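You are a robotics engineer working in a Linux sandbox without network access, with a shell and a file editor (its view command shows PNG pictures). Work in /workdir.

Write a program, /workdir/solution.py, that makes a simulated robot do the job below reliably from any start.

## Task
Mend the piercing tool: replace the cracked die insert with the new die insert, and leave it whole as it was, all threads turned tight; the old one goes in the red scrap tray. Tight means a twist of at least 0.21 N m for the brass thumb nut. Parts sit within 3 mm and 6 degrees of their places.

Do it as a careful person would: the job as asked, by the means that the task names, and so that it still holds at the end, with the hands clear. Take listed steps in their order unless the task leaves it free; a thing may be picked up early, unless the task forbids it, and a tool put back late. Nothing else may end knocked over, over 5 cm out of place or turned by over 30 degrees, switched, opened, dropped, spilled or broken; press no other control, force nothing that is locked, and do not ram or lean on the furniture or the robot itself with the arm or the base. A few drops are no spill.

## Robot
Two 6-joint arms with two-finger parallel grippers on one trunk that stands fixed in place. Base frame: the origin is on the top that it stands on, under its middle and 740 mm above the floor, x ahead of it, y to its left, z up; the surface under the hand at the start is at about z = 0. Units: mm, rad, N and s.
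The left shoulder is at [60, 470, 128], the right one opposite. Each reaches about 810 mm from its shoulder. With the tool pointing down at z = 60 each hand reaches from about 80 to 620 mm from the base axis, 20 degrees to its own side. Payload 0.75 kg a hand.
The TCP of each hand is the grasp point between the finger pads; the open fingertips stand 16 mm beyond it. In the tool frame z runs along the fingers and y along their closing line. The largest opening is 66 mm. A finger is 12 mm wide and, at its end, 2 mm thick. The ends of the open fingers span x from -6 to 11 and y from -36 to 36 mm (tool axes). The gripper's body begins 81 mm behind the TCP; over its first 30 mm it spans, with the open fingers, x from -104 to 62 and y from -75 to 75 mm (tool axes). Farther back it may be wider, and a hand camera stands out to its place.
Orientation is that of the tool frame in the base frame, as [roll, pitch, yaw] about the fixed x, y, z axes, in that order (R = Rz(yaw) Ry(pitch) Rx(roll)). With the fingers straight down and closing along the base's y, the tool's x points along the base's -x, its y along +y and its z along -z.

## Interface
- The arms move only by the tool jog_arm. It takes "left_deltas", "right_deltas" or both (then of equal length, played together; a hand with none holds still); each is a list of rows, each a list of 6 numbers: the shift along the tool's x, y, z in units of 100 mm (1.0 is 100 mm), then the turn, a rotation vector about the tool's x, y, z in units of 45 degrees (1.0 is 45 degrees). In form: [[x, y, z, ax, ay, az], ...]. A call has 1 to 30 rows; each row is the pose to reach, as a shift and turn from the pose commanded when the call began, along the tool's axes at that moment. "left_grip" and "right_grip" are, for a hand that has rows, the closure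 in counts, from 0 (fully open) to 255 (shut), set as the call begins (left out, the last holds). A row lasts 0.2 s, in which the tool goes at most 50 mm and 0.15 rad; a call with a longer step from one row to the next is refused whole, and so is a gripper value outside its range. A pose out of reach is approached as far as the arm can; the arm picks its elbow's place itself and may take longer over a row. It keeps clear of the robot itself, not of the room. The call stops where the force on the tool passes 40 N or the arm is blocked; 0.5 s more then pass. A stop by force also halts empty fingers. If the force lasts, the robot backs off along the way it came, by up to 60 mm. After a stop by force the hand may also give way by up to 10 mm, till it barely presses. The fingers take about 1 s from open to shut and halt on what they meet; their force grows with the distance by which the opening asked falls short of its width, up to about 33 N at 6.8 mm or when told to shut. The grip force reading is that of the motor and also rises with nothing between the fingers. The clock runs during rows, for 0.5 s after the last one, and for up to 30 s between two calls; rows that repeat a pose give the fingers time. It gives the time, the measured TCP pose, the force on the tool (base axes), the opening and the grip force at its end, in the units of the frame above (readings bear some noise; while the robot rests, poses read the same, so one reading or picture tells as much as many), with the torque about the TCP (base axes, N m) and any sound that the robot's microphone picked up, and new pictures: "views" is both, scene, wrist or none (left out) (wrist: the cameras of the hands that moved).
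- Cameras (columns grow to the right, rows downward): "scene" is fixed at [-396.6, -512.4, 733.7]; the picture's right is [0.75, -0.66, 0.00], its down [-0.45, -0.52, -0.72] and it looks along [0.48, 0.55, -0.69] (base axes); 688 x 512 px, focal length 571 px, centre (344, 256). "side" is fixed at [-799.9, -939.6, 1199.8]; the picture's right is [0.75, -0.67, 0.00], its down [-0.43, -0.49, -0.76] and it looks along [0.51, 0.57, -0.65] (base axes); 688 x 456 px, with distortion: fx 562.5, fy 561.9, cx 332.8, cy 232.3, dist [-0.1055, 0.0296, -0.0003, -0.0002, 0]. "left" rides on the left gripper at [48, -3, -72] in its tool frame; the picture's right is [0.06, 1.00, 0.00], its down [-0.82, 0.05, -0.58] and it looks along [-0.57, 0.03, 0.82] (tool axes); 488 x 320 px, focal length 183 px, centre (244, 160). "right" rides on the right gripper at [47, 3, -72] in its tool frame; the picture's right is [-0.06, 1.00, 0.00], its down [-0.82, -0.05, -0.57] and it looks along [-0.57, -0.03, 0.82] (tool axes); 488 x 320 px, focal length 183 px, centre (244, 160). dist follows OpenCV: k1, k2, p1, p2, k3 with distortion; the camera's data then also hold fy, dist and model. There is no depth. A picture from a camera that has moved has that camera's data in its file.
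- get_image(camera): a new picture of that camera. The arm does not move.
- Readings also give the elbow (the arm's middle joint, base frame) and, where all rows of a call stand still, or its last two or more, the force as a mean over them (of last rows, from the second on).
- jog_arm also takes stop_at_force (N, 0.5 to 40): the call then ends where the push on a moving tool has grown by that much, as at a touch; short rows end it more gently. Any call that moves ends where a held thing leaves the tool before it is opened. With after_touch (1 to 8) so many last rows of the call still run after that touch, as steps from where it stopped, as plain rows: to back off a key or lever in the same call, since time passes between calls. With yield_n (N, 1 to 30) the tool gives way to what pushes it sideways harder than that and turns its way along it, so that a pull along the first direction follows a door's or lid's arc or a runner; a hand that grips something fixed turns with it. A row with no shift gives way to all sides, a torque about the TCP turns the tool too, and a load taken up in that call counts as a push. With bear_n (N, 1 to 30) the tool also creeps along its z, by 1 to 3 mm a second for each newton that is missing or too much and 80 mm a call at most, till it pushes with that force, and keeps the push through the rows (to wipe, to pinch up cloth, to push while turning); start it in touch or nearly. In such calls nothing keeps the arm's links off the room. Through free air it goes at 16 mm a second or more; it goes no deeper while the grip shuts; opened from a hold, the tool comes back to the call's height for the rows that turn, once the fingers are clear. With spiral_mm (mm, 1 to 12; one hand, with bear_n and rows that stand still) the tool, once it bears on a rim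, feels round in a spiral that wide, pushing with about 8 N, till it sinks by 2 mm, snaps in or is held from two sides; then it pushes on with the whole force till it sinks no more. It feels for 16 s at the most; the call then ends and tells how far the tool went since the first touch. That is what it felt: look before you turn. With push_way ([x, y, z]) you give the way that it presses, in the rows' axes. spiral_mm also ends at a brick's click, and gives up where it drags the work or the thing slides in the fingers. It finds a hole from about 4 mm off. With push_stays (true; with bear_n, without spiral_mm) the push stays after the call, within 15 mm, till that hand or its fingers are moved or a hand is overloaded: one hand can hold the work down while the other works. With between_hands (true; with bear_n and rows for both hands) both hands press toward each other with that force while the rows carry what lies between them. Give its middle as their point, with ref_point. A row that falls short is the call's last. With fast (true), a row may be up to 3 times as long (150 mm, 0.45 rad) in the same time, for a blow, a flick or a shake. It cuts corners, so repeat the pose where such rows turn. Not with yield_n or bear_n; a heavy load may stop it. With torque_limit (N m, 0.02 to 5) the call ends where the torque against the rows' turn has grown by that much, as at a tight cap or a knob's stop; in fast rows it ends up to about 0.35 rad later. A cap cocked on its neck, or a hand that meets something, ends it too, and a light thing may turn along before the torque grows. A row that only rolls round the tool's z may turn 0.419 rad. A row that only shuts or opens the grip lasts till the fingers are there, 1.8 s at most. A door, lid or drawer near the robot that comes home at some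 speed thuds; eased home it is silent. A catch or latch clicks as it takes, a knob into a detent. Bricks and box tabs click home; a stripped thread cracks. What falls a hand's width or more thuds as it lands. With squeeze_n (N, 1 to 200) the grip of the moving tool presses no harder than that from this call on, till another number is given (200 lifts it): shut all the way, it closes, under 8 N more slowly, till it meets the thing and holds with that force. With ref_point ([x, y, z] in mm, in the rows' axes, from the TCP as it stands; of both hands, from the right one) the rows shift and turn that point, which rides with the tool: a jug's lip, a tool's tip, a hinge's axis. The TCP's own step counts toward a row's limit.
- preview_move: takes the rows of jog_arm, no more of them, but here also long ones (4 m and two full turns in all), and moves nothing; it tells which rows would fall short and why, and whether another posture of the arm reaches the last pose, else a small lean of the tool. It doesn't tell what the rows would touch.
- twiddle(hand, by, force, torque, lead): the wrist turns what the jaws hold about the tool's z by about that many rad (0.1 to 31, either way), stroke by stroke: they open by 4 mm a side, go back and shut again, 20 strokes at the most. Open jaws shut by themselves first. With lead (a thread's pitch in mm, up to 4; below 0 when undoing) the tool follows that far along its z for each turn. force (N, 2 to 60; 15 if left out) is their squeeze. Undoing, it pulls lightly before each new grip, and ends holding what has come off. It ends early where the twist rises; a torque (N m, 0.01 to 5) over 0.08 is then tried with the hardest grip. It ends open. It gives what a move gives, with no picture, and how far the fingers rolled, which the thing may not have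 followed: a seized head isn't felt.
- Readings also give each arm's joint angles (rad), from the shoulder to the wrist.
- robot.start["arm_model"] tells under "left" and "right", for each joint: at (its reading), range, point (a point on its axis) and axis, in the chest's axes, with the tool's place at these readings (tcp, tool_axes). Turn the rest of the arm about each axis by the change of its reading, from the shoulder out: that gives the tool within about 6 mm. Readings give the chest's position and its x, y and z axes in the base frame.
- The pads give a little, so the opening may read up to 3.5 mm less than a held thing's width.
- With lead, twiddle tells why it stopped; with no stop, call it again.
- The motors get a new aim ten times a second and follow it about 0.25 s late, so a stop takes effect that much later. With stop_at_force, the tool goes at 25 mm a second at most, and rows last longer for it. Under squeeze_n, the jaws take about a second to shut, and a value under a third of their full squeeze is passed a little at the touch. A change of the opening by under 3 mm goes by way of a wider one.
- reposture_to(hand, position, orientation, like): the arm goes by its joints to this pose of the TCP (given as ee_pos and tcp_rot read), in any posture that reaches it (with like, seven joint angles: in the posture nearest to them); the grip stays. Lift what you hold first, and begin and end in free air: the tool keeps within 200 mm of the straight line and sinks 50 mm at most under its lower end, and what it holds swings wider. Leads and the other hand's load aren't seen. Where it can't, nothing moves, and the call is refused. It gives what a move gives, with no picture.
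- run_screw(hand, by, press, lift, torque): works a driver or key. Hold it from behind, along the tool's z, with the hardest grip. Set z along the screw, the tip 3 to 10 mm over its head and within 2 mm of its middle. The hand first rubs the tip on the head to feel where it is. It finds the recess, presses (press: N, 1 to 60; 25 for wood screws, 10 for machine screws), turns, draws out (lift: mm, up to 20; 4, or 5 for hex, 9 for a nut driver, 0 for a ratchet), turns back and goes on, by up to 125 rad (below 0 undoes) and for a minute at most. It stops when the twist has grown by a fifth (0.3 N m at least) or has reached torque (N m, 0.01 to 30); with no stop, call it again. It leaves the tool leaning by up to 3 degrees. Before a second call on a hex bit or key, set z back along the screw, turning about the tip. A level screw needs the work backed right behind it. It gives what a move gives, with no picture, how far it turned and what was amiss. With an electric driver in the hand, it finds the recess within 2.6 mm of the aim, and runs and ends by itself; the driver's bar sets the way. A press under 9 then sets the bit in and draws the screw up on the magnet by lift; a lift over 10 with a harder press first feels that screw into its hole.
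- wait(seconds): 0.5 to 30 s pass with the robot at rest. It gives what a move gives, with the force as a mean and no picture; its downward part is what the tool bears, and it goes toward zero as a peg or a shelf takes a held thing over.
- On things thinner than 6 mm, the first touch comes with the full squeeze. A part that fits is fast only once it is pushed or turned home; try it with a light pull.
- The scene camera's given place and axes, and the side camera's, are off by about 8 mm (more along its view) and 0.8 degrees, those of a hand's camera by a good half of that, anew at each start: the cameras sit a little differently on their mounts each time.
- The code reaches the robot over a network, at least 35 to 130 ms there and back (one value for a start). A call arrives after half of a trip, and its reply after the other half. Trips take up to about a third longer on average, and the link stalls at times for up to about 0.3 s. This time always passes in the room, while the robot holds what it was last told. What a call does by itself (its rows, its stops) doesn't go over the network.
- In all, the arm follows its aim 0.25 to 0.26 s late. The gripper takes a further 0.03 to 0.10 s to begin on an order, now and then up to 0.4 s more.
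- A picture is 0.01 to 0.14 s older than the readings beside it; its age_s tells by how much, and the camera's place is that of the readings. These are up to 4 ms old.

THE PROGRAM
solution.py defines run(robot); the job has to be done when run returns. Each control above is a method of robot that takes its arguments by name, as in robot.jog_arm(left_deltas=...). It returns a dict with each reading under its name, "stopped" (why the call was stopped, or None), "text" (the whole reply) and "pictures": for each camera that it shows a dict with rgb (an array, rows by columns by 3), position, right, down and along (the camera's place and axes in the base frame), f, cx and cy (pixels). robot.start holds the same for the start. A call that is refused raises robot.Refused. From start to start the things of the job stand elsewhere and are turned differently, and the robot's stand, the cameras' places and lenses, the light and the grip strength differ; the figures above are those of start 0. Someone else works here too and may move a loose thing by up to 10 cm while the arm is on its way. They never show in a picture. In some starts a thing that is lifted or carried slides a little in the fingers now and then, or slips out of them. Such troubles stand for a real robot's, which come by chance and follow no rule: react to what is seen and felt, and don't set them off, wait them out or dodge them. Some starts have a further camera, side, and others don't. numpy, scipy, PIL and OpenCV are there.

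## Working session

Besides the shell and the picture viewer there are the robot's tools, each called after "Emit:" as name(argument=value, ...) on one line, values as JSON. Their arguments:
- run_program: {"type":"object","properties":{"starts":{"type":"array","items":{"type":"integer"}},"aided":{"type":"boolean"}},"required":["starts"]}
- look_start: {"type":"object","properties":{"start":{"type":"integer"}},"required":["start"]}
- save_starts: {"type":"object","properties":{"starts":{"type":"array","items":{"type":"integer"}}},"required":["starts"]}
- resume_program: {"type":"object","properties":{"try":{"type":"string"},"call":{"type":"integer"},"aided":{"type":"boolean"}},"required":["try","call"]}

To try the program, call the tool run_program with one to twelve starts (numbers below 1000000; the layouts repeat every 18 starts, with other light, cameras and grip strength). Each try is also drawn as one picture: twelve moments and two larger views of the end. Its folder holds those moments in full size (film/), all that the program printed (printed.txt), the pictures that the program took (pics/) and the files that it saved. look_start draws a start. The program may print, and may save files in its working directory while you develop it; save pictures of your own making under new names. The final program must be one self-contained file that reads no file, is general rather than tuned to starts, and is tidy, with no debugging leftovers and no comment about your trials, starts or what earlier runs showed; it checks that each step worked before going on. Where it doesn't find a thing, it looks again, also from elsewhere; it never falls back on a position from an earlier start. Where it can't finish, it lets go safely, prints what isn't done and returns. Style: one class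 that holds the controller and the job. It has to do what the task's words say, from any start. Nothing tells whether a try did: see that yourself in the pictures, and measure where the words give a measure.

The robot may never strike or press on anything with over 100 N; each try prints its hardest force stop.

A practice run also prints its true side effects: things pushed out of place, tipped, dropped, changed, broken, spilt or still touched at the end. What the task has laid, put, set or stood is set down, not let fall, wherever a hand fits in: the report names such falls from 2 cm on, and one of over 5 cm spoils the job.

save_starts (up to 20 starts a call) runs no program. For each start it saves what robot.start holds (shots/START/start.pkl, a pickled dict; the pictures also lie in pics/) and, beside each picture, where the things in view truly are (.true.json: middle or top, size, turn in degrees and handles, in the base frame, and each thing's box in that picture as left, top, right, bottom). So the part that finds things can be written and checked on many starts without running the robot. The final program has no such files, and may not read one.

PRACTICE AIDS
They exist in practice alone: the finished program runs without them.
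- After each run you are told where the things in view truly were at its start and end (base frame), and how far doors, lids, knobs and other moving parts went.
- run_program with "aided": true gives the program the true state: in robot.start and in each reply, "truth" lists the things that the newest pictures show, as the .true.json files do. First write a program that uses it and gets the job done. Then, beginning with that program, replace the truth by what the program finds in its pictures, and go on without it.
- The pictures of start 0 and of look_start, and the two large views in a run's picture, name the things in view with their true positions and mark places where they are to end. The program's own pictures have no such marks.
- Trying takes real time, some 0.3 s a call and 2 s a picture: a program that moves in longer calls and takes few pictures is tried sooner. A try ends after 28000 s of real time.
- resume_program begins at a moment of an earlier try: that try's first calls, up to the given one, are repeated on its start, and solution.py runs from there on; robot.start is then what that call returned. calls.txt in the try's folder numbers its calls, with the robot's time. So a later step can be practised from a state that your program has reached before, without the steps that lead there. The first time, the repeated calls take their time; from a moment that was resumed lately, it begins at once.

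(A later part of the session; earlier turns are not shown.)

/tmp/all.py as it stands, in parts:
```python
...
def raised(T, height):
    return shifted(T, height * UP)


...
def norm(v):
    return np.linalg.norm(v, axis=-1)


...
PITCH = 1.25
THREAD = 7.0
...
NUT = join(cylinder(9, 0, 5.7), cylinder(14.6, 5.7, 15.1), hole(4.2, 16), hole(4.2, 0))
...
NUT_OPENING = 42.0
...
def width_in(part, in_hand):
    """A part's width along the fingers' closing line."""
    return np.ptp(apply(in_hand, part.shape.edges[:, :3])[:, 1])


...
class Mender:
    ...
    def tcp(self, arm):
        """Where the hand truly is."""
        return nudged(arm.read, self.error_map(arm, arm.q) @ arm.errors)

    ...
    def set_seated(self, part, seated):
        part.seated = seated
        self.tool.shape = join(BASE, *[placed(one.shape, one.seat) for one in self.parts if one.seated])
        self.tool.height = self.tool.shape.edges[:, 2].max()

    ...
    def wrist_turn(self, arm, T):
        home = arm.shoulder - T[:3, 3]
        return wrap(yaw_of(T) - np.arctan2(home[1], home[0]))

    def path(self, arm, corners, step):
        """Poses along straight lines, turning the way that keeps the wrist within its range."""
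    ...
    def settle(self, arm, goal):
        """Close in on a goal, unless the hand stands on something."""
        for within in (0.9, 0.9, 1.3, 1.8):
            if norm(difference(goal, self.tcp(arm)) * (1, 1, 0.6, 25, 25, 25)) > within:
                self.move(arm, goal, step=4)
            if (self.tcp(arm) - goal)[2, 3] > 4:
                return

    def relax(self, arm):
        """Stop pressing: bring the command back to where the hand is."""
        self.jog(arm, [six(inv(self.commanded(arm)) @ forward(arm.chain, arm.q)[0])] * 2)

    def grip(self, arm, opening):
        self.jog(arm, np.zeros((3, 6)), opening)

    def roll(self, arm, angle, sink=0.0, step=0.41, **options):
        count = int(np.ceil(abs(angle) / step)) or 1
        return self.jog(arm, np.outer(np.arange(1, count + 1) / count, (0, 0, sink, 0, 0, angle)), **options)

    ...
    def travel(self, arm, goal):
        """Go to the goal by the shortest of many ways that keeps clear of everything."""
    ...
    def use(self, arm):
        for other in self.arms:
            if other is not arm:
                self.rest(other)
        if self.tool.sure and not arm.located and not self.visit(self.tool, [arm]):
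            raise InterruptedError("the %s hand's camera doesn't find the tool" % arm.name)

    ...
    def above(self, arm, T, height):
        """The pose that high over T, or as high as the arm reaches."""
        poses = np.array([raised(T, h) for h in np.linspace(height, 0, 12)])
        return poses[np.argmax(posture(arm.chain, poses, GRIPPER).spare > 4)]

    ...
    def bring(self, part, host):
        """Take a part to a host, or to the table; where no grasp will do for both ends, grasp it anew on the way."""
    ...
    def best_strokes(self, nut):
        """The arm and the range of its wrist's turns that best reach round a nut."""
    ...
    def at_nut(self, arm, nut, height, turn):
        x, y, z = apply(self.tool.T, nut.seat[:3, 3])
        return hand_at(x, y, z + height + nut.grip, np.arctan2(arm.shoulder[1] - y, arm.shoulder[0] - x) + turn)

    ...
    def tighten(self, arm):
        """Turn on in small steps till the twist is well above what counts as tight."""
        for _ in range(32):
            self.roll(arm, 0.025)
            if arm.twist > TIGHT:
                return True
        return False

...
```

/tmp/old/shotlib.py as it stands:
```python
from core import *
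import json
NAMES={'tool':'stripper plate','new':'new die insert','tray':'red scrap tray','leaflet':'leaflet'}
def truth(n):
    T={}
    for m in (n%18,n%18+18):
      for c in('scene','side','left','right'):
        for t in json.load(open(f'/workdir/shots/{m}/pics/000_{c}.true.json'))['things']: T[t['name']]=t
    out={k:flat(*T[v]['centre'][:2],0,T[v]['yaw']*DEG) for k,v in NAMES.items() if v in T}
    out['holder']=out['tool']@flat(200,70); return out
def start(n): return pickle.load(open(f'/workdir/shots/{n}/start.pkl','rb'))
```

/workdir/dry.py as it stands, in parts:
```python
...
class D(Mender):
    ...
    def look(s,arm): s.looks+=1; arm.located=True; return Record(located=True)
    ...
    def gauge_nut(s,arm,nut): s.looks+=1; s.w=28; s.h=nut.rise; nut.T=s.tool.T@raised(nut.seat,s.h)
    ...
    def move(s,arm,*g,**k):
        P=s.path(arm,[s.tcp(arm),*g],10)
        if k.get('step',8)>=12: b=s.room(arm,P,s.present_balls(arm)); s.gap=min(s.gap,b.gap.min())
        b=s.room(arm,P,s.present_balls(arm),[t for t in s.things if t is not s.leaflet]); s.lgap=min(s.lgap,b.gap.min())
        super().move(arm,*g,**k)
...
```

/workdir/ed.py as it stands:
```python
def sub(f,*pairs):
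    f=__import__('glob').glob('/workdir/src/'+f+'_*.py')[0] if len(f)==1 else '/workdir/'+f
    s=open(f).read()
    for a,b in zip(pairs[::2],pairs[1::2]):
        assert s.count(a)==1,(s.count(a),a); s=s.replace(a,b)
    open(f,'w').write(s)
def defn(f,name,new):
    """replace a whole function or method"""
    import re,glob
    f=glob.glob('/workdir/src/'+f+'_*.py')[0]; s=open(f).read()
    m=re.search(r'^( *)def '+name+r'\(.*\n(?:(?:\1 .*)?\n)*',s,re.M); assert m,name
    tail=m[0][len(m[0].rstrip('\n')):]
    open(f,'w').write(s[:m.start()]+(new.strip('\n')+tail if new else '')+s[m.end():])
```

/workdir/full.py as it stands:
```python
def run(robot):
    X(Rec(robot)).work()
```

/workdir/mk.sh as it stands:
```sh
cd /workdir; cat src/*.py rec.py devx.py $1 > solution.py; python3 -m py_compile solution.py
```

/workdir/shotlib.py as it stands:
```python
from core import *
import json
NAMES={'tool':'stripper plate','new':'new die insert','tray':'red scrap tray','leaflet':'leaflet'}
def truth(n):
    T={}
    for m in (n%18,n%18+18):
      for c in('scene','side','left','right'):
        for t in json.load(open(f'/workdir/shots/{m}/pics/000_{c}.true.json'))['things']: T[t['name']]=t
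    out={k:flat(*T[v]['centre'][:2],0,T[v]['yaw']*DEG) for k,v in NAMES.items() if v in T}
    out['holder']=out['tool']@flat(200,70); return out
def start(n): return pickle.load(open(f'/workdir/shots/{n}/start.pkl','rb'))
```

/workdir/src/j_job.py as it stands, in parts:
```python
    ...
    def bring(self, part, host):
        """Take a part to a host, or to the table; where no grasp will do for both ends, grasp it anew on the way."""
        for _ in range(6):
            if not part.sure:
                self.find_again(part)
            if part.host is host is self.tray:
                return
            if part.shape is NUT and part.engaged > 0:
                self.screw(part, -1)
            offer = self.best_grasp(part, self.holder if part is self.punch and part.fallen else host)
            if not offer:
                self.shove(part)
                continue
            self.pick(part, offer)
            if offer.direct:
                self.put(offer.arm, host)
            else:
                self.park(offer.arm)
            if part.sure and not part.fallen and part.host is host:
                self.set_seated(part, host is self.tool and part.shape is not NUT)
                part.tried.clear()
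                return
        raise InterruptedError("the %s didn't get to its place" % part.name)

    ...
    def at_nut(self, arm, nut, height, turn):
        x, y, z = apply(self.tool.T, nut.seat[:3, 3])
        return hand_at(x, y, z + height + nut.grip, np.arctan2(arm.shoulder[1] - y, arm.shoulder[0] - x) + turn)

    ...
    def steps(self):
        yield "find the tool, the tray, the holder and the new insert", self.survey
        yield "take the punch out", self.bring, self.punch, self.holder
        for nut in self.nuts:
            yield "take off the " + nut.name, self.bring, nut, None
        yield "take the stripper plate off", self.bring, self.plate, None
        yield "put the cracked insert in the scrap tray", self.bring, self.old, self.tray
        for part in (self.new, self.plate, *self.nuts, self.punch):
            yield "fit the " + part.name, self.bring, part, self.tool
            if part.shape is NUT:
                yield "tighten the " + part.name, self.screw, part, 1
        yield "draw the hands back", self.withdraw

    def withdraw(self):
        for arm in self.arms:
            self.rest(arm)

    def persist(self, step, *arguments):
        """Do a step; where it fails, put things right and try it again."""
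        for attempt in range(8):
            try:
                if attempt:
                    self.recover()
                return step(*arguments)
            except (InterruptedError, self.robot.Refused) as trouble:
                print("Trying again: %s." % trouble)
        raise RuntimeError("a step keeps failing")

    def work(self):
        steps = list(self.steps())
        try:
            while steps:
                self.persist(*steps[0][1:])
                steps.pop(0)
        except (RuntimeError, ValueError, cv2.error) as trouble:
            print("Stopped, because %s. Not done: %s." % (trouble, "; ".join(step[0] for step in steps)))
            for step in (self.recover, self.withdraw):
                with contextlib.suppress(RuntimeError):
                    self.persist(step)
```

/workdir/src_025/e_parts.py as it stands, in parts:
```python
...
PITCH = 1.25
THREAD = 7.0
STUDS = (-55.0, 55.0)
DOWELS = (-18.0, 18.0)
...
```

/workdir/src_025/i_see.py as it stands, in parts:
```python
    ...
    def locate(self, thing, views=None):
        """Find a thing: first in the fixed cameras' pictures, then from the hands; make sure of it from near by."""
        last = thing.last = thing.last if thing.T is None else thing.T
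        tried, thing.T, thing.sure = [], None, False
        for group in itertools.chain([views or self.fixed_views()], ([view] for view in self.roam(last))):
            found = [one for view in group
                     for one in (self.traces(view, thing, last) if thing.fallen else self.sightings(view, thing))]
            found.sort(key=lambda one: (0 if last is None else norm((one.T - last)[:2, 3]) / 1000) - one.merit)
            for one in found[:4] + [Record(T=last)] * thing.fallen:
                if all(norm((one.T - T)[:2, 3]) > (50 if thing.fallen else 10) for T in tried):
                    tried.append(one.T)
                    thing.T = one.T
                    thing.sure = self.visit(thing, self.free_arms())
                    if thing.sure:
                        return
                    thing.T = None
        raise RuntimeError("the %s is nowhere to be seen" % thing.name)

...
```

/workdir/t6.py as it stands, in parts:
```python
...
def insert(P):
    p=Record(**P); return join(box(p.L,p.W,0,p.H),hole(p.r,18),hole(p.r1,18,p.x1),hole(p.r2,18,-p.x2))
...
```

```bash
cd /workdir
cat > /tmp/e.py <<'E'
import sys; sys.path.insert(0,'/workdir')
from ed import *
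sub('i','for one in found[:4] + [Record(T=last)] * thing.fallen:','for one in found[:4] + ([Record(T=last)] if thing.fallen else []):')
sub('j','''            if part.host is host is self.tray:
                return
''','''            on_thread = part.shape is NUT and host is self.tool and part.T[2, 3] < part.seat[2, 3] + THREAD + 3
            if part.host is host and (host is self.tray or on_thread):
                return
''',
'z + height + nut.grip,','z + height + nut.grip + 1,',
'''            yield "fit the " + part.name, self.bring, part, self.tool
            if part.shape is NUT:
                yield "tighten the " + part.name, self.screw, part, 1
''','''            yield "fit the " + part.name, self.fit_part, part
''',
'''    def withdraw(self):''','''    def fit_part(self, part):
        self.bring(part, self.tool)
        if part.shape is NUT:
            self.screw(part, 1)

    def withdraw(self):''',
'except (RuntimeError, ValueError, cv2.error) as trouble:','except Exception as trouble:')
defn('j','screw','''
    def check_hold(self, arm, nut):
        """Make sure that the fingers have the nut on its stud; one that is nearly free may have come off."""
        off = norm((self.tcp(arm) - self.tool.T @ nut.seat)[:2, 3])
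        if off > 9 or abs(arm.opening + 1 - width_in(nut, np.eye(4))) > 4.5:
            nut.fallen = nut.rise > THREAD - 2
            nut.sure = not nut.fallen
            raise InterruptedError("the fingers have no hold of the %s" % nut.name)

    def stroke(self, arm, nut, way, span):
        """Grip a nut, turn it by at most the span and let go of it. Returns the angle that was asked."""
        self.grip(arm, 0)
        self.check_hold(arm, nut)
        if way > 0 and nut.rise > THREAD - 0.8:
            self.move(arm, raised(self.tcp(arm), -1.5), touching=True)
        step, angle = (0.07, min(span - 0.8, 2)) if way > 0 and nut.rise < 1.6 else (0.35, span)
        snug = self.roll(arm, way * angle, way * angle * LEAD, step, torque_limit=0.18 if way > 0 else 1.5)["stopped"]
        self.check_hold(arm, nut)
        if way > 0 and snug and nut.rise < 2:
            self.set_seated(nut, self.tighten(arm))
        self.relax(arm)
        self.grip(arm, NUT_OPENING)
        return angle

    def screw(self, nut, way):
        """Turn a nut, stroke by stroke, down till it is tight (way 1) or up till it is free (way -1)."""
        arm, low, high = self.best_strokes(nut)
        first, turned = high if way > 0 else low, 0.0
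        self.use(arm)
        self.travel(arm, self.above(arm, self.at_nut(arm, nut, nut.rise, first), 41))
        self.look(arm)
        self.set_seated(nut, False)
        nut.T = self.tool.T @ raised(nut.seat, nut.rise)
        self.move(arm, self.at_nut(arm, nut, nut.rise + 4, first), step=6, opening=NUT_OPENING)
        while not nut.seated:
            if turned * LEAD > 2.5 * THREAD:
                raise RuntimeError("the %s doesn't turn %s" % (nut.name, "tight" if way > 0 else "free"))
            self.gauge_nut(arm, nut)
            if way < 0 and nut.engaged < 0 and nut.rise > THREAD - 0.8:
                nut.rise, nut.T = THREAD, self.tool.T @ raised(nut.seat, THREAD)
                break
            self.settle(arm, self.at_nut(arm, nut, nut.rise, first))
            angle = self.stroke(arm, nut, way, high - low)
            last = self.wrist_turn(arm, self.tcp(arm))
            nut.rise = np.clip(nut.rise + (last - first) * LEAD, 0, THREAD)
            nut.engaged += way * angle * LEAD
            turned += angle
            if not nut.seated:
                # The open fingers turn back well above the stripper plate.
                self.move(arm, self.at_nut(arm, nut, nut.rise + 4, last), step=4)
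                self.roll(arm, last - first)
        self.move(arm, self.above(arm, self.tcp(arm), 42))
''')
sub('e','THREAD = 7.0\n','LEAD = PITCH / (2 * np.pi)\nTHREAD = 7.0\n')
E
python3 /tmp/e.py; grep -n "LEAD\b" src/*.py | head -20; grep -n "\] \* \|) \* (" src/*.py | grep -v "np\.\|(1, 1" | head -20; cat dry.py
```

```text
src/e_parts.py:4:LEAD = PITCH / (2 * np.pi)
src/j_job.py:313:        snug = self.roll(arm, way * angle, way * angle * LEAD, step, torque_limit=0.18 if way > 0 else 1.5)["stopped"]
src/j_job.py:332:            if turned * LEAD > 2.5 * THREAD:
src/j_job.py:341:            nut.rise = np.clip(nut.rise + (last - first) * LEAD, 0, THREAD)
src/j_job.py:342:            nut.engaged += way * angle * LEAD
src/a_geom.py:158:    return pose(-low - (high - low) * (0.5, 0.5, 0), turn)
src/b_fit.py:55:    normal = unit(along[:, ::-1] * (1, -1))
src/b_fit.py:58:    crease = ((edges[:, 6:9] * sight).sum(1) > 0) & ((edges[:, 9:] * sight).sum(1) > 0)
src/b_fit.py:71:    spots = seen.uv[:, None] + steps[:, None] * seen.normal[:, None]
src/b_fit.py:72:    along = (seen.normal[:, ::-1] * (1, -1))[:, None]
src/b_fit.py:80:    return offset, mid[pick] * (merit[pick] > 0)
src/b_fit.py:96:        found = seen.uv + offset[:, None] * seen.normal
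src/b_fit.py:107:            info = J.T @ (w[:, None] * J)
src/g_control.py:138:        lever, load = -forward(arm.chain, q)[1][2] * JOINT_GIVE, arm.load.weight if arm.load else 0
src/g_control.py:175:        aims = aims[1:] + [aims[-1]] * 3 + [aims[-1] - eased]
src/g_control.py:218:        self.jog(arm, [six(inv(self.commanded(arm)) @ forward(arm.chain, arm.q)[0])] * 2)
src/g_control.py:235:                eased = raised(goal, way * min(3.2 - short, 0) * (way < 0))
src/i_see.py:39:        view.field = (view.T[:2, 3] + 0.5 * view.T[2, 3] * view.T[:2, 2], 1.3 * view.T[2, 3])
src/i_see.py:162:                merit += (merit > 0) * (0.05 * poses[:, 2, 3] - 40 * norm(sight - best_sight))
src/j_job.py:52:                        + (32 + 15 * len(part.tried)) * ((abs(lean) + 35) // 90))
src/j_job.py:296:        nut.rise += found.change[2] * (found.score > 0.6)
from shotlib import *
import sys,time
from multiprocessing import Pool
cv2.setNumThreads(1)
class Fake:
    class Refused(Exception): pass
    def __init__(s,n):
        s.start=start(n); s.r=dict(s.start); s.ch={h:make_chain(s.start,h) for h in('left','right')}; s.cmd={h:readpose(s.start,h) for h in s.ch}; s.q={h:s.ch[h].at.copy() for h in s.ch}; s.calls=0; s.rows=0; s.elb={h:0 for h in s.ch}
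    def jog_arm(s,**k):
        h='left' if 'left_deltas' in k else 'right'; s.calls+=1; prev=s.cmd[h]; assert len(k[h+'_deltas'])<=30
        for row in np.array(k[h+'_deltas'])*ROW_UNITS:
            c=s.cmd[h]@pose(row[:3],row[3:]); d=six(inv(prev)@c); prev=c; s.rows+=1
            assert norm(d[:3])<50 and (norm(d[3:])<.15 or norm(d[3:5])<1e-6 and abs(d[5])<.419),d
            qc=solve_joints(s.ch[h],c,s.q[h]); assert qc is not None
            assert (qc>s.ch[h].limits[:,0]).all() and (qc<s.ch[h].limits[:,1]).all(),qc
            a=s.m.arms[h=='right']; g=s.m.give(a,qc); qc=qc+g.sag; s.q[h]=np.clip(s.q[h],qc-g.band,qc+g.band); s.elb[h]=max(s.elb[h],abs(forward(s.ch[h],s.q[h])[2][2,1]))
        s.cmd[h]=c; T=forward(s.ch[h],s.q[h])[0]; r=s.r; r['text']=''
        r[h+'_ee_pos']=T[:3,3]; r[h+'_tcp_rot']=Rotation.from_matrix(T[:3,:3]).as_euler('xyz'); r[h+'_joint angles']=np.insert(s.q[h],2,0); r[h+'_moment']=[0,0,.5]
        if h+'_grip' in k: r[h+'_opening']=max(66*(1-k[h+'_grip']/255),s.m.w-1)
        r['stopped']='snug' if k.get('torque_limit',9)<1 and s.m.h<.5 else None
        return r
class D(Mender):
    w=0; looks=0
    def look(s,arm): s.looks+=1; arm.located=True; return Record(located=True)
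    def measure(s,v,t,*a,**k): return True
    def inspect(s,arm,*a,**k): return s.look(arm)
    def gauge_nut(s,arm,nut): s.looks+=1; s.w=28; s.h=nut.rise; nut.T=s.tool.T@raised(nut.seat,s.h)
    def pick(s,part,o): s.w=o.width; s.o+=' '+o.arm.name[0].upper()+':'+part.name[:3]+('' if o.direct else '/%d/%d'%o.key[1:]); super().pick(part,o)
    def set_down(s,arm,T): s.o+='(%.0f,%.0f)'%tuple((inv(s.tool.T)@T)[:2,3]); s.move(arm,T@inv(arm.load.in_hand))
    def push(s,arm,goal,*w):
        if (goal@arm.load.in_hand)[2,3]>s.floor: return super().push(arm,goal,*w)
        s.move(arm,raised(goal,3)); return 0
    floor=-9
    def mate(s,arm,host,seat): s.floor=(host.T@seat)[2,3]-1; super().mate(arm,host,seat); s.floor=-9
    def move(s,arm,*g,**k):
        P=s.path(arm,[s.tcp(arm),*g],10)
        if k.get('step',8)>=12: b=s.room(arm,P,s.present_balls(arm)); s.gap=min(s.gap,b.gap.min())
        b=s.room(arm,P,s.present_balls(arm),[t for t in s.things if t is not s.leaflet]); s.lgap=min(s.lgap,b.gap.min())
        super().move(arm,*g,**k)
    def survey(s):
        t=s.t; s.gap=s.lgap=99; s.o=''
        for k in t: getattr(s,k).T=t[k]; getattr(s,k).sure=True
        for a in s.arms: s.rest(a)
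        for k in (s.tool,s.tray,s.holder,s.new): assert s.visit(k,s.arms),k.name
        for p in s.parts: p.sure=True
def job(n):
    r=Fake(n); m=r.m=D(r); r.cmd={a.name:m.commanded(a) for a in m.arms}; m.t=truth(n); t0=time.time()
    if 'leaflet' not in m.t: m.t['leaflet']=flat(-190,5,0,95*DEG) if n%18==1 else flat(-202,42,0,101*DEG)
    m.work(); return '%2d calls %d rows %d looks %d gap %.0f %.0f elb %.0f %.0f %.0fs'%(n,r.calls,r.rows,m.looks,m.gap,m.lgap,*r.elb.values(),time.time()-t0)+m.o
if __name__=='__main__':
    N=[int(a) for a in sys.argv[1:]] or range(18)
    for o in (Pool(2).imap if len(N)>1 else map)(job,N): print(o)
```

```bash
cd /workdir && cat src/a_geom.py src/b_fit.py src/c_fingers.py src/f_search.py
```

```text
import contextlib
import functools
import itertools
from types import SimpleNamespace as Record

import cv2
import numpy as np
from scipy.optimize import minimize
from scipy.spatial import cKDTree
from scipy.spatial.transform import Rotation

DEG = np.pi / 180
UP = np.array([0.0, 0.0, 1.0])


# ---------------------------------------------------------------- poses (4 x 4, mm)

def pose(shift=(0, 0, 0), turn=(0, 0, 0)):
    T = np.eye(4)
    T[:3, :3] = cv2.Rodrigues(np.asarray(turn, float))[0]
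    T[:3, 3] = shift
    return T


def flat(x, y, z=0.0, yaw=0.0):
    return pose((x, y, z), (0, 0, yaw))


def inv(T):
    out = np.eye(4)
    out[:3, :3] = T[:3, :3].T
    out[:3, 3] = -T[:3, :3].T @ T[:3, 3]
    return out


def six(T):
    """Shift and rotation vector of a pose."""
    return np.r_[T[:3, 3], Rotation.from_matrix(T[:3, :3]).as_rotvec()]


def apply(T, points):
    return np.asarray(points, float) @ T[:3, :3].T + T[:3, 3]


def shifted(T, shift):
    return pose(shift) @ T


def raised(T, height):
    return shifted(T, height * UP)


def difference(goal, T):
    """Shift and turn, in base axes, that lead from T to the goal."""
    return np.r_[goal[:3, 3] - T[:3, 3], Rotation.from_matrix(goal[:3, :3] @ T[:3, :3].T).as_rotvec()]


def nudged(T, change):
    """The pose T after a shift and a turn about its origin, both in base axes."""
    out = pose(turn=change[3:]) @ T
    out[:3, 3] = T[:3, 3] + change[:3]
    return out


def yaw_of(T):
    return np.arctan2(T[1, 0], T[0, 0])


def upright(T):
    return flat(*T[:3, 3], yaw_of(T))


def squared(shape, T, within):
    """A shape's pose with one of its axes set plumb, if that takes no more than the given angle."""
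    axis, middle = np.abs(T[2, :3]).argmax(), pose(shape.edges[:, :3].mean(0))
    hinge = np.cross(T[:3, axis] * np.sign(T[2, axis]), UP)
    angle = np.arcsin(norm(hinge))
    return nudged(T @ middle, np.r_[0, 0, 0, angle * unit(hinge)]) @ inv(middle) if angle < within else T


def wrap(angle, period=2 * np.pi):
    return (angle + period / 2) % period - period / 2


def norm(v):
    return np.linalg.norm(v, axis=-1)


def unit(v):
    return v / np.maximum(norm(v), 1e-9)[..., None]


# ---------------------------------------------------------------- shapes

SPACING = 1.5
MARGIN = 25.0
ROUND = np.c_[np.cos(np.arange(16) * np.pi / 8), np.sin(np.arange(16) * np.pi / 8), np.zeros(16)]


def line(a, b, face1=(0, 0, 0), face2=(0, 0, 0), spacing=SPACING):
    """Edge samples, one a row: point, tangent and the normals of the two faces that meet there."""
    a, b = np.asarray(a, float), np.asarray(b, float)
    n = max(1, int(norm(b - a) / spacing))
    points = a + np.outer((np.arange(n) + 0.5) / n, b - a)
    return np.c_[points, np.tile(np.r_[unit(b - a), face1, face2], (n, 1))]


def ring(x, r, z, side=1, hole=False):
    n = int(max(16, 2 * np.pi * r / SPACING))
    angle = (np.arange(n) + 0.5) * 2 * np.pi / n
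    out = np.c_[np.cos(angle), np.sin(angle), np.zeros(n)]
    cap = np.tile(side * UP, (n, 1))
    return np.c_[r * out + (x, 0, z), np.cross(UP, out), cap, -cap if hole else out]


def prism(corners, z0, z1):
    corners = np.c_[np.asarray(corners, float), np.zeros(len(corners))]
    ahead = np.roll(corners, -1, 0)
    normals = unit(np.cross(ahead - corners, UP))
    edges = []
    for a, b, n, before in zip(corners, ahead, normals, np.roll(normals, 1, 0)):
        edges += [line(a + z1 * UP, b + z1 * UP, UP, n), line(a + z0 * UP, b + z0 * UP, -UP, n),
                  line(a + z0 * UP, a + z1 * UP, before, n)]
    planes = np.r_[np.c_[normals, (normals * corners).sum(1)], [[0, 0, 1, z1], [0, 0, -1, -z0]]]
    return Record(edges=np.vstack(edges), solids=[planes], barrels=[])


def box(length, width, z0, z1, x=0.0):
    signs = np.array([[-1, -1], [1, -1], [1, 1], [-1, 1]])
    return prism(signs * (length / 2, width / 2) + (x, 0), z0, z1)


def cylinder(r, z0, z1):
    planes = np.r_[np.c_[ROUND, np.full(len(ROUND), 0.98 * r)], [[0, 0, 1, z1], [0, 0, -1, -z0]]]
    return Record(edges=np.r_[ring(0, r, z1), ring(0, r, z0, -1)], solids=[planes], barrels=[(z0 * UP, z1 * UP, r)])


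def hole(r, z, x=0.0):
    return Record(edges=ring(x, r, z, hole=True), solids=[], barrels=[])


def join(*shapes):
    return Record(edges=np.vstack([s.edges for s in shapes]),
                  solids=[p for s in shapes for p in s.solids],
                  barrels=[b for s in shapes for b in s.barrels])


def placed(shape, T):
    R, shift = T[:3, :3], T[:3, 3]
    return Record(edges=shape.edges @ np.kron(np.eye(4), R.T) + np.r_[shift, np.zeros(9)],
                  solids=[np.c_[p[:, :3] @ R.T, p[:, 3] + p[:, :3] @ R.T @ shift] for p in shape.solids],
                  barrels=[(*apply(T, (a, b)), r) for a, b, r in shape.barrels])


def grounded(shape, turn):
    """The pose in which a shape, so turned, lies on the plane z = 0 with its middle over the origin."""
    low, high = bounds(shape, pose(turn=turn))
    return pose(-low - (high - low) * (0.5, 0.5, 0), turn)


def bounds(shape, T):
    """The lowest and the highest corner of the box round a shape at T."""
    points = apply(T, shape.edges[:, :3])
    return np.array([points.min(0), points.max(0)])


def clearance(shape, T, centres, radii=0):
    """The gaps, up to MARGIN, between balls and a shape at T."""
    points, corners = apply(inv(T), centres), shape.edges[:, :3]
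    near = norm(points - np.clip(points, corners.min(0), corners.max(0))) - radii < MARGIN
    gaps = np.full(near.shape, np.inf)
    gaps[near] = np.min([(points[near] @ planes[:, :3].T - planes[:, 3]).max(-1) for planes in shape.solids], 0)
    return np.minimum(gaps - radii, MARGIN)


def hidden(solids, eye, points, margin):
    """Which points the convex solids, grown by the margin, hide from the eye."""
    out = np.zeros(len(points), bool)
    rays = points - eye
    for planes in solids:
        rate = rays @ planes[:, :3].T
        rate[np.abs(rate) < 1e-9] = 1e-9
        t = (planes[:, 3] + margin - planes[:, :3] @ eye) / rate
        enter = np.maximum(np.where(rate < 0, t, 0).max(1), 0)
        out |= enter < np.minimum(np.where(rate > 0, t, 1).min(1), 1)
    return out


def contour(shape, eye):
    """The edge samples that a shape shows to the eye, with the sides of its round bodies."""
    edges = [shape.edges]
    for a, b, r in shape.barrels:
        side = np.cross(unit(b - a), eye - a)
        near = r / max(norm(side), r)
        if near < 0.95:
            toward, across = r * near * unit(np.cross(side, b - a)), r * np.sqrt(1 - near ** 2) * unit(side)
            edges += [line(a + toward + sign * across, b + toward + sign * across) for sign in (-1, 1)]
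    edges = np.vstack(edges)
    return edges[~hidden(shape.solids, eye, edges[:, :3], -0.05)]


# ---------------------------------------------------------------- fitting shapes to pictures

def make_view(picture):
    rgb = np.ascontiguousarray(picture["rgb"], np.uint8)
    f, centre = picture["f"], np.array([picture["cx"], picture["cy"]]) - 0.5
    if picture.get("dist") is not None:
        ideal = np.array([[f, 0, centre[0]], [0, f, centre[1]], [0, 0, 1]])
        lens = ideal.copy()
        lens[1, 1] = picture.get("fy", f)
        maps = cv2.initUndistortRectifyMap(lens, np.array(picture["dist"], float), None, ideal,
                                           rgb.shape[1::-1], cv2.CV_32FC1)
        rgb = cv2.remap(rgb, *maps, cv2.INTER_CUBIC, borderMode=cv2.BORDER_REPLICATE)
    T = pose(picture["position"])
    axes = np.c_[picture["right"], picture["down"], picture["along"]]
    T[:3, :3] = Rotation.from_matrix(axes).as_matrix()
    image = cv2.GaussianBlur(rgb.astype(np.float32), (0, 0), 0.6)
    return Record(image=image, f=f, centre=centre, T=T, size=np.array(rgb.shape[1::-1]),
                  masked=np.zeros(rgb.shape[:2], bool))


def project(view, points):
    return view.f * points[..., :2] / np.maximum(points[..., 2:], 1.0) + view.centre


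def sample(image, uv):
    uv = uv.astype(np.float32)
    return cv2.remap(image, uv[..., 0], uv[..., 1], cv2.INTER_LINEAR, borderMode=cv2.BORDER_REPLICATE)


def in_sight(view, uv, border=3):
    inside = ((uv >= border) & (uv <= view.size - 1 - border)).all(-1)
    col, row = np.moveaxis(np.clip(np.round(uv), 0, view.size - 1).astype(int), -1, 0)
    return inside & ~view.masked[row, col]


def cover(view, points):
    """Leave the patch that these points (camera frame) span out of all fitting."""
    uv = np.clip(project(view, points[points[:, 2] > 0]), -5000, 5000)
    if len(uv):
        hull = cv2.convexHull(np.round(uv).astype(np.int32))
        cv2.fillConvexPoly(view.masked.view(np.uint8), hull, 1)
        cv2.polylines(view.masked.view(np.uint8), [hull], True, 1, 6)


def outline(view, shape, T, blockers=()):
    """The edge samples of a shape at T (camera frame) that the picture should show."""
    eye = inv(T)[:3, 3]
    edges = contour(shape, eye)
    points = apply(T, edges[:, :3])
    edges = edges[(points[:, 2] > 8) & in_sight(view, project(view, points))]
    for other, at in blockers:
        edges = edges[~hidden(other.solids, inv(at)[:3, 3], apply(inv(at) @ T, edges[:, :3]), 1.0)]
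    uv = project(view, apply(T, edges[:, :3]))
    along = project(view, apply(T, edges[:, :3] + edges[:, 3:6])) - uv
    normal = unit(along[:, ::-1] * (1, -1))
    weight = np.minimum(norm(along) * SPACING / 2, 1.0)
    sight = eye - edges[:, :3]
    crease = ((edges[:, 6:9] * sight).sum(1) > 0) & ((edges[:, 9:] * sight).sum(1) > 0)
    if len(uv):
        i, j = cKDTree(uv).query_pairs(2.8, output_type="ndarray").T
        twin = (np.abs((normal[i] * normal[j]).sum(1)) > 0.9) & (
            norm(np.cross(edges[j, :3] - edges[i, :3], edges[i, 3:6])) > 1.2)
        for a, b in ((i[twin], j[twin]), (j[twin], i[twin])):
            weight[np.unique(a[crease[a] | ~crease[b]])] *= 0.1
    return Record(points=edges[:, :3], uv=uv, normal=normal, weight=weight, crease=crease)


def find_edges(view, seen, reach):
    """Offset (pixels, along the normal) and strength of the likeliest edge near each sample."""
    steps = np.arange(-reach - 1, reach + 1.01, 0.5)
    spots = seen.uv[:, None] + steps[:, None] * seen.normal[:, None]
    along = (seen.normal[:, ::-1] * (1, -1))[:, None]
    profile = sum(sample(view.image, spots + k * along) for k in (-0.8, 0, 0.8)) / 3
    slope = norm(profile[:, 2:] - profile[:, :-2])
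    left, mid, right, steps = slope[:, :-2], slope[:, 1:-1], slope[:, 2:], steps[2:-2]
    merit = ((mid >= left) & (mid > right)) * np.sqrt(mid) * np.exp(-0.7 * (steps / reach) ** 2)
    pick = (np.arange(len(mid)), merit.argmax(1))
    bend = np.minimum(left[pick] - 2 * mid[pick] + right[pick], -1e-6)
    offset = steps[pick[1]] + 0.25 * np.clip((left[pick] - right[pick]) / bend, -1, 1)
    return offset, mid[pick] * (merit[pick] > 0)


def fit(view, shape, T, pivot, spread, blockers=(), begin=None, reaches=(5, 3, 2, 1.5)):
    """Refine the pose T of a shape in the camera frame on the picture's edges.

    The change is a shift and turn in the frame `pivot`, with standard deviations `spread`."""
    local = inv(pivot) @ T
    change = np.zeros(6) if begin is None else six(inv(pivot) @ begin @ inv(local))
    prior = np.diag(1 / np.asarray(spread, float) ** 2)
    result = Record(T=T, score=0.0, support=0.0, change=change, info=prior)
    for reach in reaches:
        seen = outline(view, shape, pivot @ pose(change[:3], change[3:]) @ local, blockers)
        if len(seen.uv) < 12:
            return result
        offset, strength = find_edges(view, seen, reach)
        found = seen.uv + offset[:, None] * seen.normal
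        trust = seen.weight * np.clip((strength - 2.5) / 12, 0, 1)
        points = apply(local, seen.points)
        for width in (1.3 * reach, reach, 0.7 * reach):
            turned = apply(pose(turn=change[3:]), points)
            at = apply(pivot, turned + change[:3])
            miss = ((found - project(view, at)) * seen.normal).sum(1)
            pull = np.c_[seen.normal, -(seen.normal * at[:, :2]).sum(1) / at[:, 2]]
            pull = (view.f * pull / at[:, 2:]) @ pivot[:3, :3]
            J = np.c_[pull, np.cross(turned, pull)]
            w = trust * np.clip(1 - (miss / width) ** 2, 0, 1) ** 2 / (0.4 * reach) ** 2
            info = J.T @ (w[:, None] * J)
            change = change + np.linalg.solve(info + prior, J.T @ (w * miss) - prior @ change)
    good = np.clip((strength - 3) / 4, 0, 1) * np.clip(2.5 - np.abs(miss) / np.hypot(0.35, 0.25 * view.f / at[:, 2]), 0, 1)
    share = seen.weight * np.where(seen.crease, 0.4, 1.0)
    return Record(T=pivot @ pose(change[:3], change[3:]) @ local, score=share @ good / share.sum(),
                  support=seen.weight @ good, change=change, info=info)


def fit_jointly(views, shape, T, spread, blockers):
    """Refine the pose T of a shape in the base frame on several views at once."""
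    prior = np.diag(1 / np.asarray(spread, float) ** 2)
    for reaches in ((9, 6, 4), (4, 3), (2, 1.5)):
        fits = [fit(view, shape, inv(view.T) @ T, inv(view.T) @ T, spread, blockers(view), None, reaches) for view in views]
        change = np.linalg.solve(sum(found.info for found in fits) + prior,
                                 sum((found.info + prior) @ found.change for found in fits))
        T = T @ pose(change[:3], change[3:])
    return T


def slide_search(view, shape, T, reach, rolls=(0,), blockers=(), count=3):
    """Poses near T, by turns of the camera alone, whose outline lies best on the picture's edges."""
    seen = outline(view, shape, T, blockers)
    if len(seen.uv) < 12:
        return []
    every = slice(None, None, 1 + len(seen.uv) // 250)
    weight = (seen.weight * np.where(seen.crease, 0.4, 1.0))[every]
    soft = cv2.GaussianBlur(view.image, (0, 0), 0.8)
    gx, gy = (cv2.Sobel(soft, cv2.CV_32F, *d, scale=0.125) for d in ((1, 0), (0, 1)))
    maps = []
    for angle in np.arange(8) * np.pi / 8:
        across = norm(np.float32(np.cos(angle)) * gx + np.float32(np.sin(angle)) * gy)
        maps.append(across / (across + 10))
    maps = [np.maximum(maps[k] - maps[k - 4], 0) * ~view.masked for k in range(8)]
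    maps = [np.pad(cv2.GaussianBlur(m, (0, 0), 1.2), reach) for m in maps]
    rays = apply(T, seen.points[every])
    middle = unit(weight @ unit(rays))
    slant = np.arctan2(seen.normal[every, 1], seen.normal[every, 0])
    span = 2 * reach + 1
    peaks = []
    for roll in rolls:
        spin = pose(turn=roll * middle)
        uv = np.clip(np.round(project(view, apply(spin, rays))), 0, view.size - 1).astype(int)
        total = np.zeros((span, span), np.float32)
        for (col, row), k, w in zip(uv, np.round((slant + roll) * 8 / np.pi).astype(int) % 8, weight):
            total += np.float32(w) * maps[k][row:row + span, col:col + span]
        for row, col in np.argwhere(total == cv2.dilate(total, np.ones((7, 7), np.uint8)))[:400]:
            peaks.append((total[row, col], np.array([col, row]) - reach, spin))
    chosen, poses = [], []
    for _, shift, spin in sorted(peaks, key=lambda peak: -peak[0]):
        if len(poses) < count and all(norm(shift - other) > 4 for other in chosen):
            aim = unit(np.r_[project(view, middle * 100) + shift - view.centre, view.f])
            chosen.append(shift)
            poses.append(pose(turn=np.cross(middle, aim)) @ spin @ T)
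    return poses


def register(view, shape, T, pivot, spread, blockers=(), reach=0):
    """Like fit, looking farther and farther round T (at last by `reach` pixels) till the shape matches well."""
    fits = []
    for reaches in ((2, 2, 1.5), (4, 3, 2, 1.5), (9, 6, 4, 3, 2, 1.5)):
        if all(found.score < 0.92 for found in fits):
            fits.append(fit(view, shape, T, pivot, spread, blockers, None, reaches))
    if reach and all(found.score < 0.75 for found in fits):
        fits += [fit(view, shape, T, pivot, spread, blockers, begin, (8, 6, 4, 3, 2, 1.5))
                 for begin in slide_search(view, shape, T, reach, np.arange(-2, 3) * reach / 700, blockers)]
    return max(fits, key=lambda found: found.score)


# ---------------------------------------------------------------- the fingers as the hand camera sees them

FINGER_EDGES = np.array([
    [[10.88, 0.07, 16.19], [2.16, -0.04, 16.04]],
    [[-1.00, -0.09, 16.88], [-25.66, 6.72, -51.11]],
    [[8.45, 2.08, 15.69], [18.36, 23.30, -33.14]],
    [[12.33, 6.51, -45.03], [19.94, 7.41, -53.15]],
    [[19.59, 7.87, -55.11], [6.37, 7.74, -55.18]],
    [[-16.62, 24.56, -48.03], [-12.30, 23.08, -37.08]]])
FINGER_HULLS = [
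    np.array([[10.5, 0.5, 16], [0, 0.5, 16], [9, 2, 16], [-36, 10.5, -82], [21, 29, -46], [0, 45, -70]]),
    np.array([[23, 6, -40], [26.5, 8, -46], [24, 24, -41], [20, 40, -50], [-10, 20, -80], [0, 45, -70]])]


def on_finger(points, side, opening):
    return points * (1, side, 1) + (0, side * opening / 2, 0)


def finger_shape(opening):
    edges = [line(*on_finger(edge, side, opening), spacing=1.0) for edge in FINGER_EDGES for side in (-1, 1)]
    return Record(edges=np.vstack(edges), solids=[], barrels=[])


def mask_fingers(view, mount, opening):
    for hull in FINGER_HULLS:
        for side in (-1, 1):
            cover(view, apply(inv(mount), on_finger(hull, side, opening)))


# ---------------------------------------------------------------- finding things on the table

def shades(view):
    """Warmth, greenness and brightness of each pixel, as logarithms and against the table's white."""
    logs = np.log(view.image + 6)
    light = logs.mean(2)
    logs -= np.median(logs[~view.masked & (light >= np.median(light[~view.masked]))], 0)
    return logs @ np.float32([[1, -0.5, 1 / 3], [0, 1, 1 / 3], [-1, -0.5, 1 / 3]])


def from_above(view, image, grid, z):
    points = apply(inv(view.T), np.dstack([*grid, np.full(grid[0].shape, z)]))
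    uv = project(view, points)
    return sample(image, uv), in_sight(view, uv) & (points[..., 2] > 8)


def edge_field(image, valid):
    """Edge strength and doubled direction as a complex number, so that clutter cancels out."""
    slope = cv2.Sobel(image, cv2.CV_32F, 1, 0, scale=0.125) + 1j * cv2.Sobel(image, cv2.CV_32F, 0, 1, scale=0.125)
    field = (slope ** 2).sum(2) * cv2.erode(valid.astype(np.uint8), None)
    field = field / (np.abs(field) + 60)
    return cv2.GaussianBlur(field.real, (0, 0), 0.8), cv2.GaussianBlur(field.imag, (0, 0), 0.8)


def peaks_of(field, floor, count):
    peaks = np.argwhere((field == cv2.dilate(field, np.ones((9, 9), np.uint8))) & (field > floor))
    return peaks[np.argsort(-field[tuple(peaks.T)])[:count]]


def share_of(view, marked, shape, T):
    """The share of marked pixels in the picture of a shape at T (camera frame)."""
    mask = np.zeros(view.masked.shape, np.uint8)
    uv = np.clip(project(view, apply(T, shape.edges[::3, :3])), -2000, 2000)
    cv2.fillConvexPoly(mask, cv2.convexHull(np.round(uv).astype(np.int32)), 1)
    inside = (cv2.erode(mask, None) > 0) & ~view.masked
    return (marked[inside] > 0).sum() / (inside.sum() + 1)


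def leeway(thing, T, tilt):
    """How far a thing may be turned, about the base's axes, from where it is thought to be."""
    return tilt, tilt, min(0.15, thing.symmetry / 8 + norm(T[:2, 2]))


def search(view, thing, stance, centre, radius, blockers=(), count=6):
    """Places within the radius where the thing may lie in the given stance."""
    shape = placed(thing.shape, stance)
    size, distance = norm(shape.edges[:, :2]).max(), norm(view.T[:3, 3] - (*centre, 0))
    cell = max(size / 30, radius / 250, 0.7 * distance / view.f, 1.0)
    pad = int(size / cell) + 2
    steps = np.arange(-int(radius / cell) - pad, int(radius / cell) + pad + 1) * cell
    grid, span = np.meshgrid(centre[0] + steps, centre[1] + steps), len(steps) - 2 * pad
    image = cv2.GaussianBlur(view.image, (0, 0), 0.4 * cell * view.f / distance)
    layer = functools.cache(lambda z: edge_field(*from_above(view, image, grid, z)))
    best, best_yaw = np.zeros((span, span), np.float32), np.zeros((span, span))
    for yaw in np.arange(0, thing.symmetry if abs(stance[2, 0]) < 0.1 else 2 * np.pi, 2.5 * cell / size):
        seen = contour(shape, apply(inv(flat(*centre, 0, yaw)), view.T[:3, 3]))
        seen = seen[np.abs(seen[:, 5]) < 0.9][::1 + len(seen) // 160]
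        spots = (apply(flat(0, 0, 0, yaw), seen[:, :3])[:, :2] / cell).round().astype(int) + pad
        total = np.zeros_like(best)
        for (col, row), z, slant in zip(spots, seen[:, 2].round(), 2 * (np.arctan2(seen[:, 4], seen[:, 3]) + yaw)):
            for field, weight in zip(layer(z), (np.cos(slant), np.sin(slant))):
                total -= np.float32(weight / len(seen)) * field[row:row + span, col:col + span]
        best_yaw[total > best] = yaw
        best = np.maximum(best, total)
    coloured, tilt = cv2.inRange(shades(view), *thing.colour), 0.15 if thing.fallen else 0.012
    tint, valid = from_above(view, coloured, grid, np.median(shape.edges[:, 2]))
    patch = (round(0.35 * pad / thing.coloured),) * 2
    tint = cv2.blur(np.float32(tint > 0) * valid, patch) / (cv2.blur(np.float32(valid), patch) + 0.01)
    best *= np.minimum(0.4 * tint / thing.coloured ** 2, 1)[pad:-pad, pad:-pad]
    for row, col in peaks_of(best, 0.03, count):
        T = flat(grid[0][0, col + pad], grid[1][row + pad, 0], 0, best_yaw[row, col]) @ stance
        pivot = inv(view.T) @ pose(T[:3, 3])
        spread = (8, 8, 0.012 * norm(pivot[:3, 3]), *leeway(thing, T, tilt))
        found = fit(view, thing.shape, inv(view.T) @ T, pivot, spread, blockers)
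        found.merit = found.score * min(share_of(view, coloured, thing.shape, found.T) / thing.coloured, 1)
        found.T = view.T @ found.T
        yield found


def search_leaflet(view, cell=12, radius=720):
    """The pose in which the leaflet's drawings best match the picture, and how well they do."""
    tones = shades(view)
    blue = cv2.GaussianBlur(np.float32(cv2.inRange(tones, *PALE_BLUE) > 0), (0, 0), 1.5)
    black = cv2.dilate(np.float32(cv2.inRange(tones, *BLACK) > 0), np.ones((5, 5), np.uint8))
    traits = np.dstack([cv2.GaussianBlur(-tones[..., 2], (0, 0), 1.5), blue, black])

    def match(place):
        T = inv(view.T) @ flat(*place[:2], 0, place[2] / 150)
        points = apply(T, INK_SPOTS)
        uv = project(view, points)
        found = sample(traits, uv[None])[0]
        seen = in_sight(view, uv) & (points[:, 2] > 30) & ((found[:, 2] < 0.5) | (INK > 0.6))
        if seen.mean() < 0.2 or (inv(T)[:3, 3] - INK_SPOTS[0]) @ (0, -2, 1) < 50:
            return 0.0
        by_shade, by_colour, _ = unit((found[seen] - found[seen].mean(0)).T) @ unit(INK[seen] - INK[seen].mean())
        return by_shade * np.clip(by_colour / 0.4, 0, 1) * seen.mean() ** 0.2

    weights = (INK > 0.35) / (INK > 0.35).sum() - (INK < 0.02) / (INK < 0.02).sum()
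    spots, weights = INK_SPOTS[weights != 0][::5], weights[weights != 0][::5]
    pad, span = 240 // cell, 2 * radius // cell + 1
    steps = (np.arange(span + 2 * pad) - pad) * cell - radius
    layers = {z: np.multiply(*from_above(view, blue, np.meshgrid(steps, steps), z)) for z in set(spots[:, 2])}
    places = [(0, 0, 0)]
    for yaw in np.arange(0, 360, 6) * DEG:
        cells = (apply(flat(0, 0, 0, yaw), spots)[:, :2] / cell).round().astype(int) + pad
        total = sum(np.float32(weight) * layers[z][row:row + span, col:col + span]
                    for (col, row), z, weight in zip(cells, spots[:, 2], weights))
        places += [(steps[col + pad], steps[row + pad], 150 * yaw) for row, col in peaks_of(total, 0.02, 12)]
    best = min((minimize(lambda place: -match(place), begin, method="Nelder-Mead",
                         options=dict(initial_simplex=begin + 10 * np.eye(4, 3), xatol=0.5, fatol=0.01))
                for begin in sorted(places, key=match)[-6:]), key=lambda result: result.fun)
    return Record(merit=-best.fun, T=flat(*best.x[:2], 0, best.x[2] / 150))
```

```bash
cd /workdir && python3 - <<'E'
from ed import *
sub('j','except (InterruptedError, self.robot.Refused) as trouble:','except (InterruptedError, ValueError, self.robot.Refused) as trouble:')
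E
OMP_NUM_THREADS=1 python3 dry.py 0 1 7 16 && ./mk.sh full.py && cp -r src src_026
```

```text
 0 calls 466 rows 4016 looks 118 gap 16 7 elb 486 518 24s R:pun L:fir(-75,90) R:sec(150,-45) R:str(150,-165) L:cra(-240,0) R:new/0/15(0,120) R:new R:str L:fir R:sec R:pun
 1 calls 456 rows 3964 looks 113 gap 16 15 elb 518 491 21s L:pun R:fir(-100,-90) L:sec(100,90) L:str(-25,-150) R:cra(-240,-0) L:new L:str L:fir L:sec L:pun
 7 calls 454 rows 3904 looks 113 gap 15 15 elb 486 515 23s R:pun L:fir(-125,75) R:sec(150,-45) R:str(150,-165) L:cra(-240,0) R:new R:str L:fir R:sec R:pun
16 calls 450 rows 3705 looks 113 gap 7 8 elb 467 467 23s L:pun R:fir(-150,-60) L:sec(100,-90) L:str(150,-150) R:cra(-240,0) L:new L:str R:fir L:sec L:pun
```

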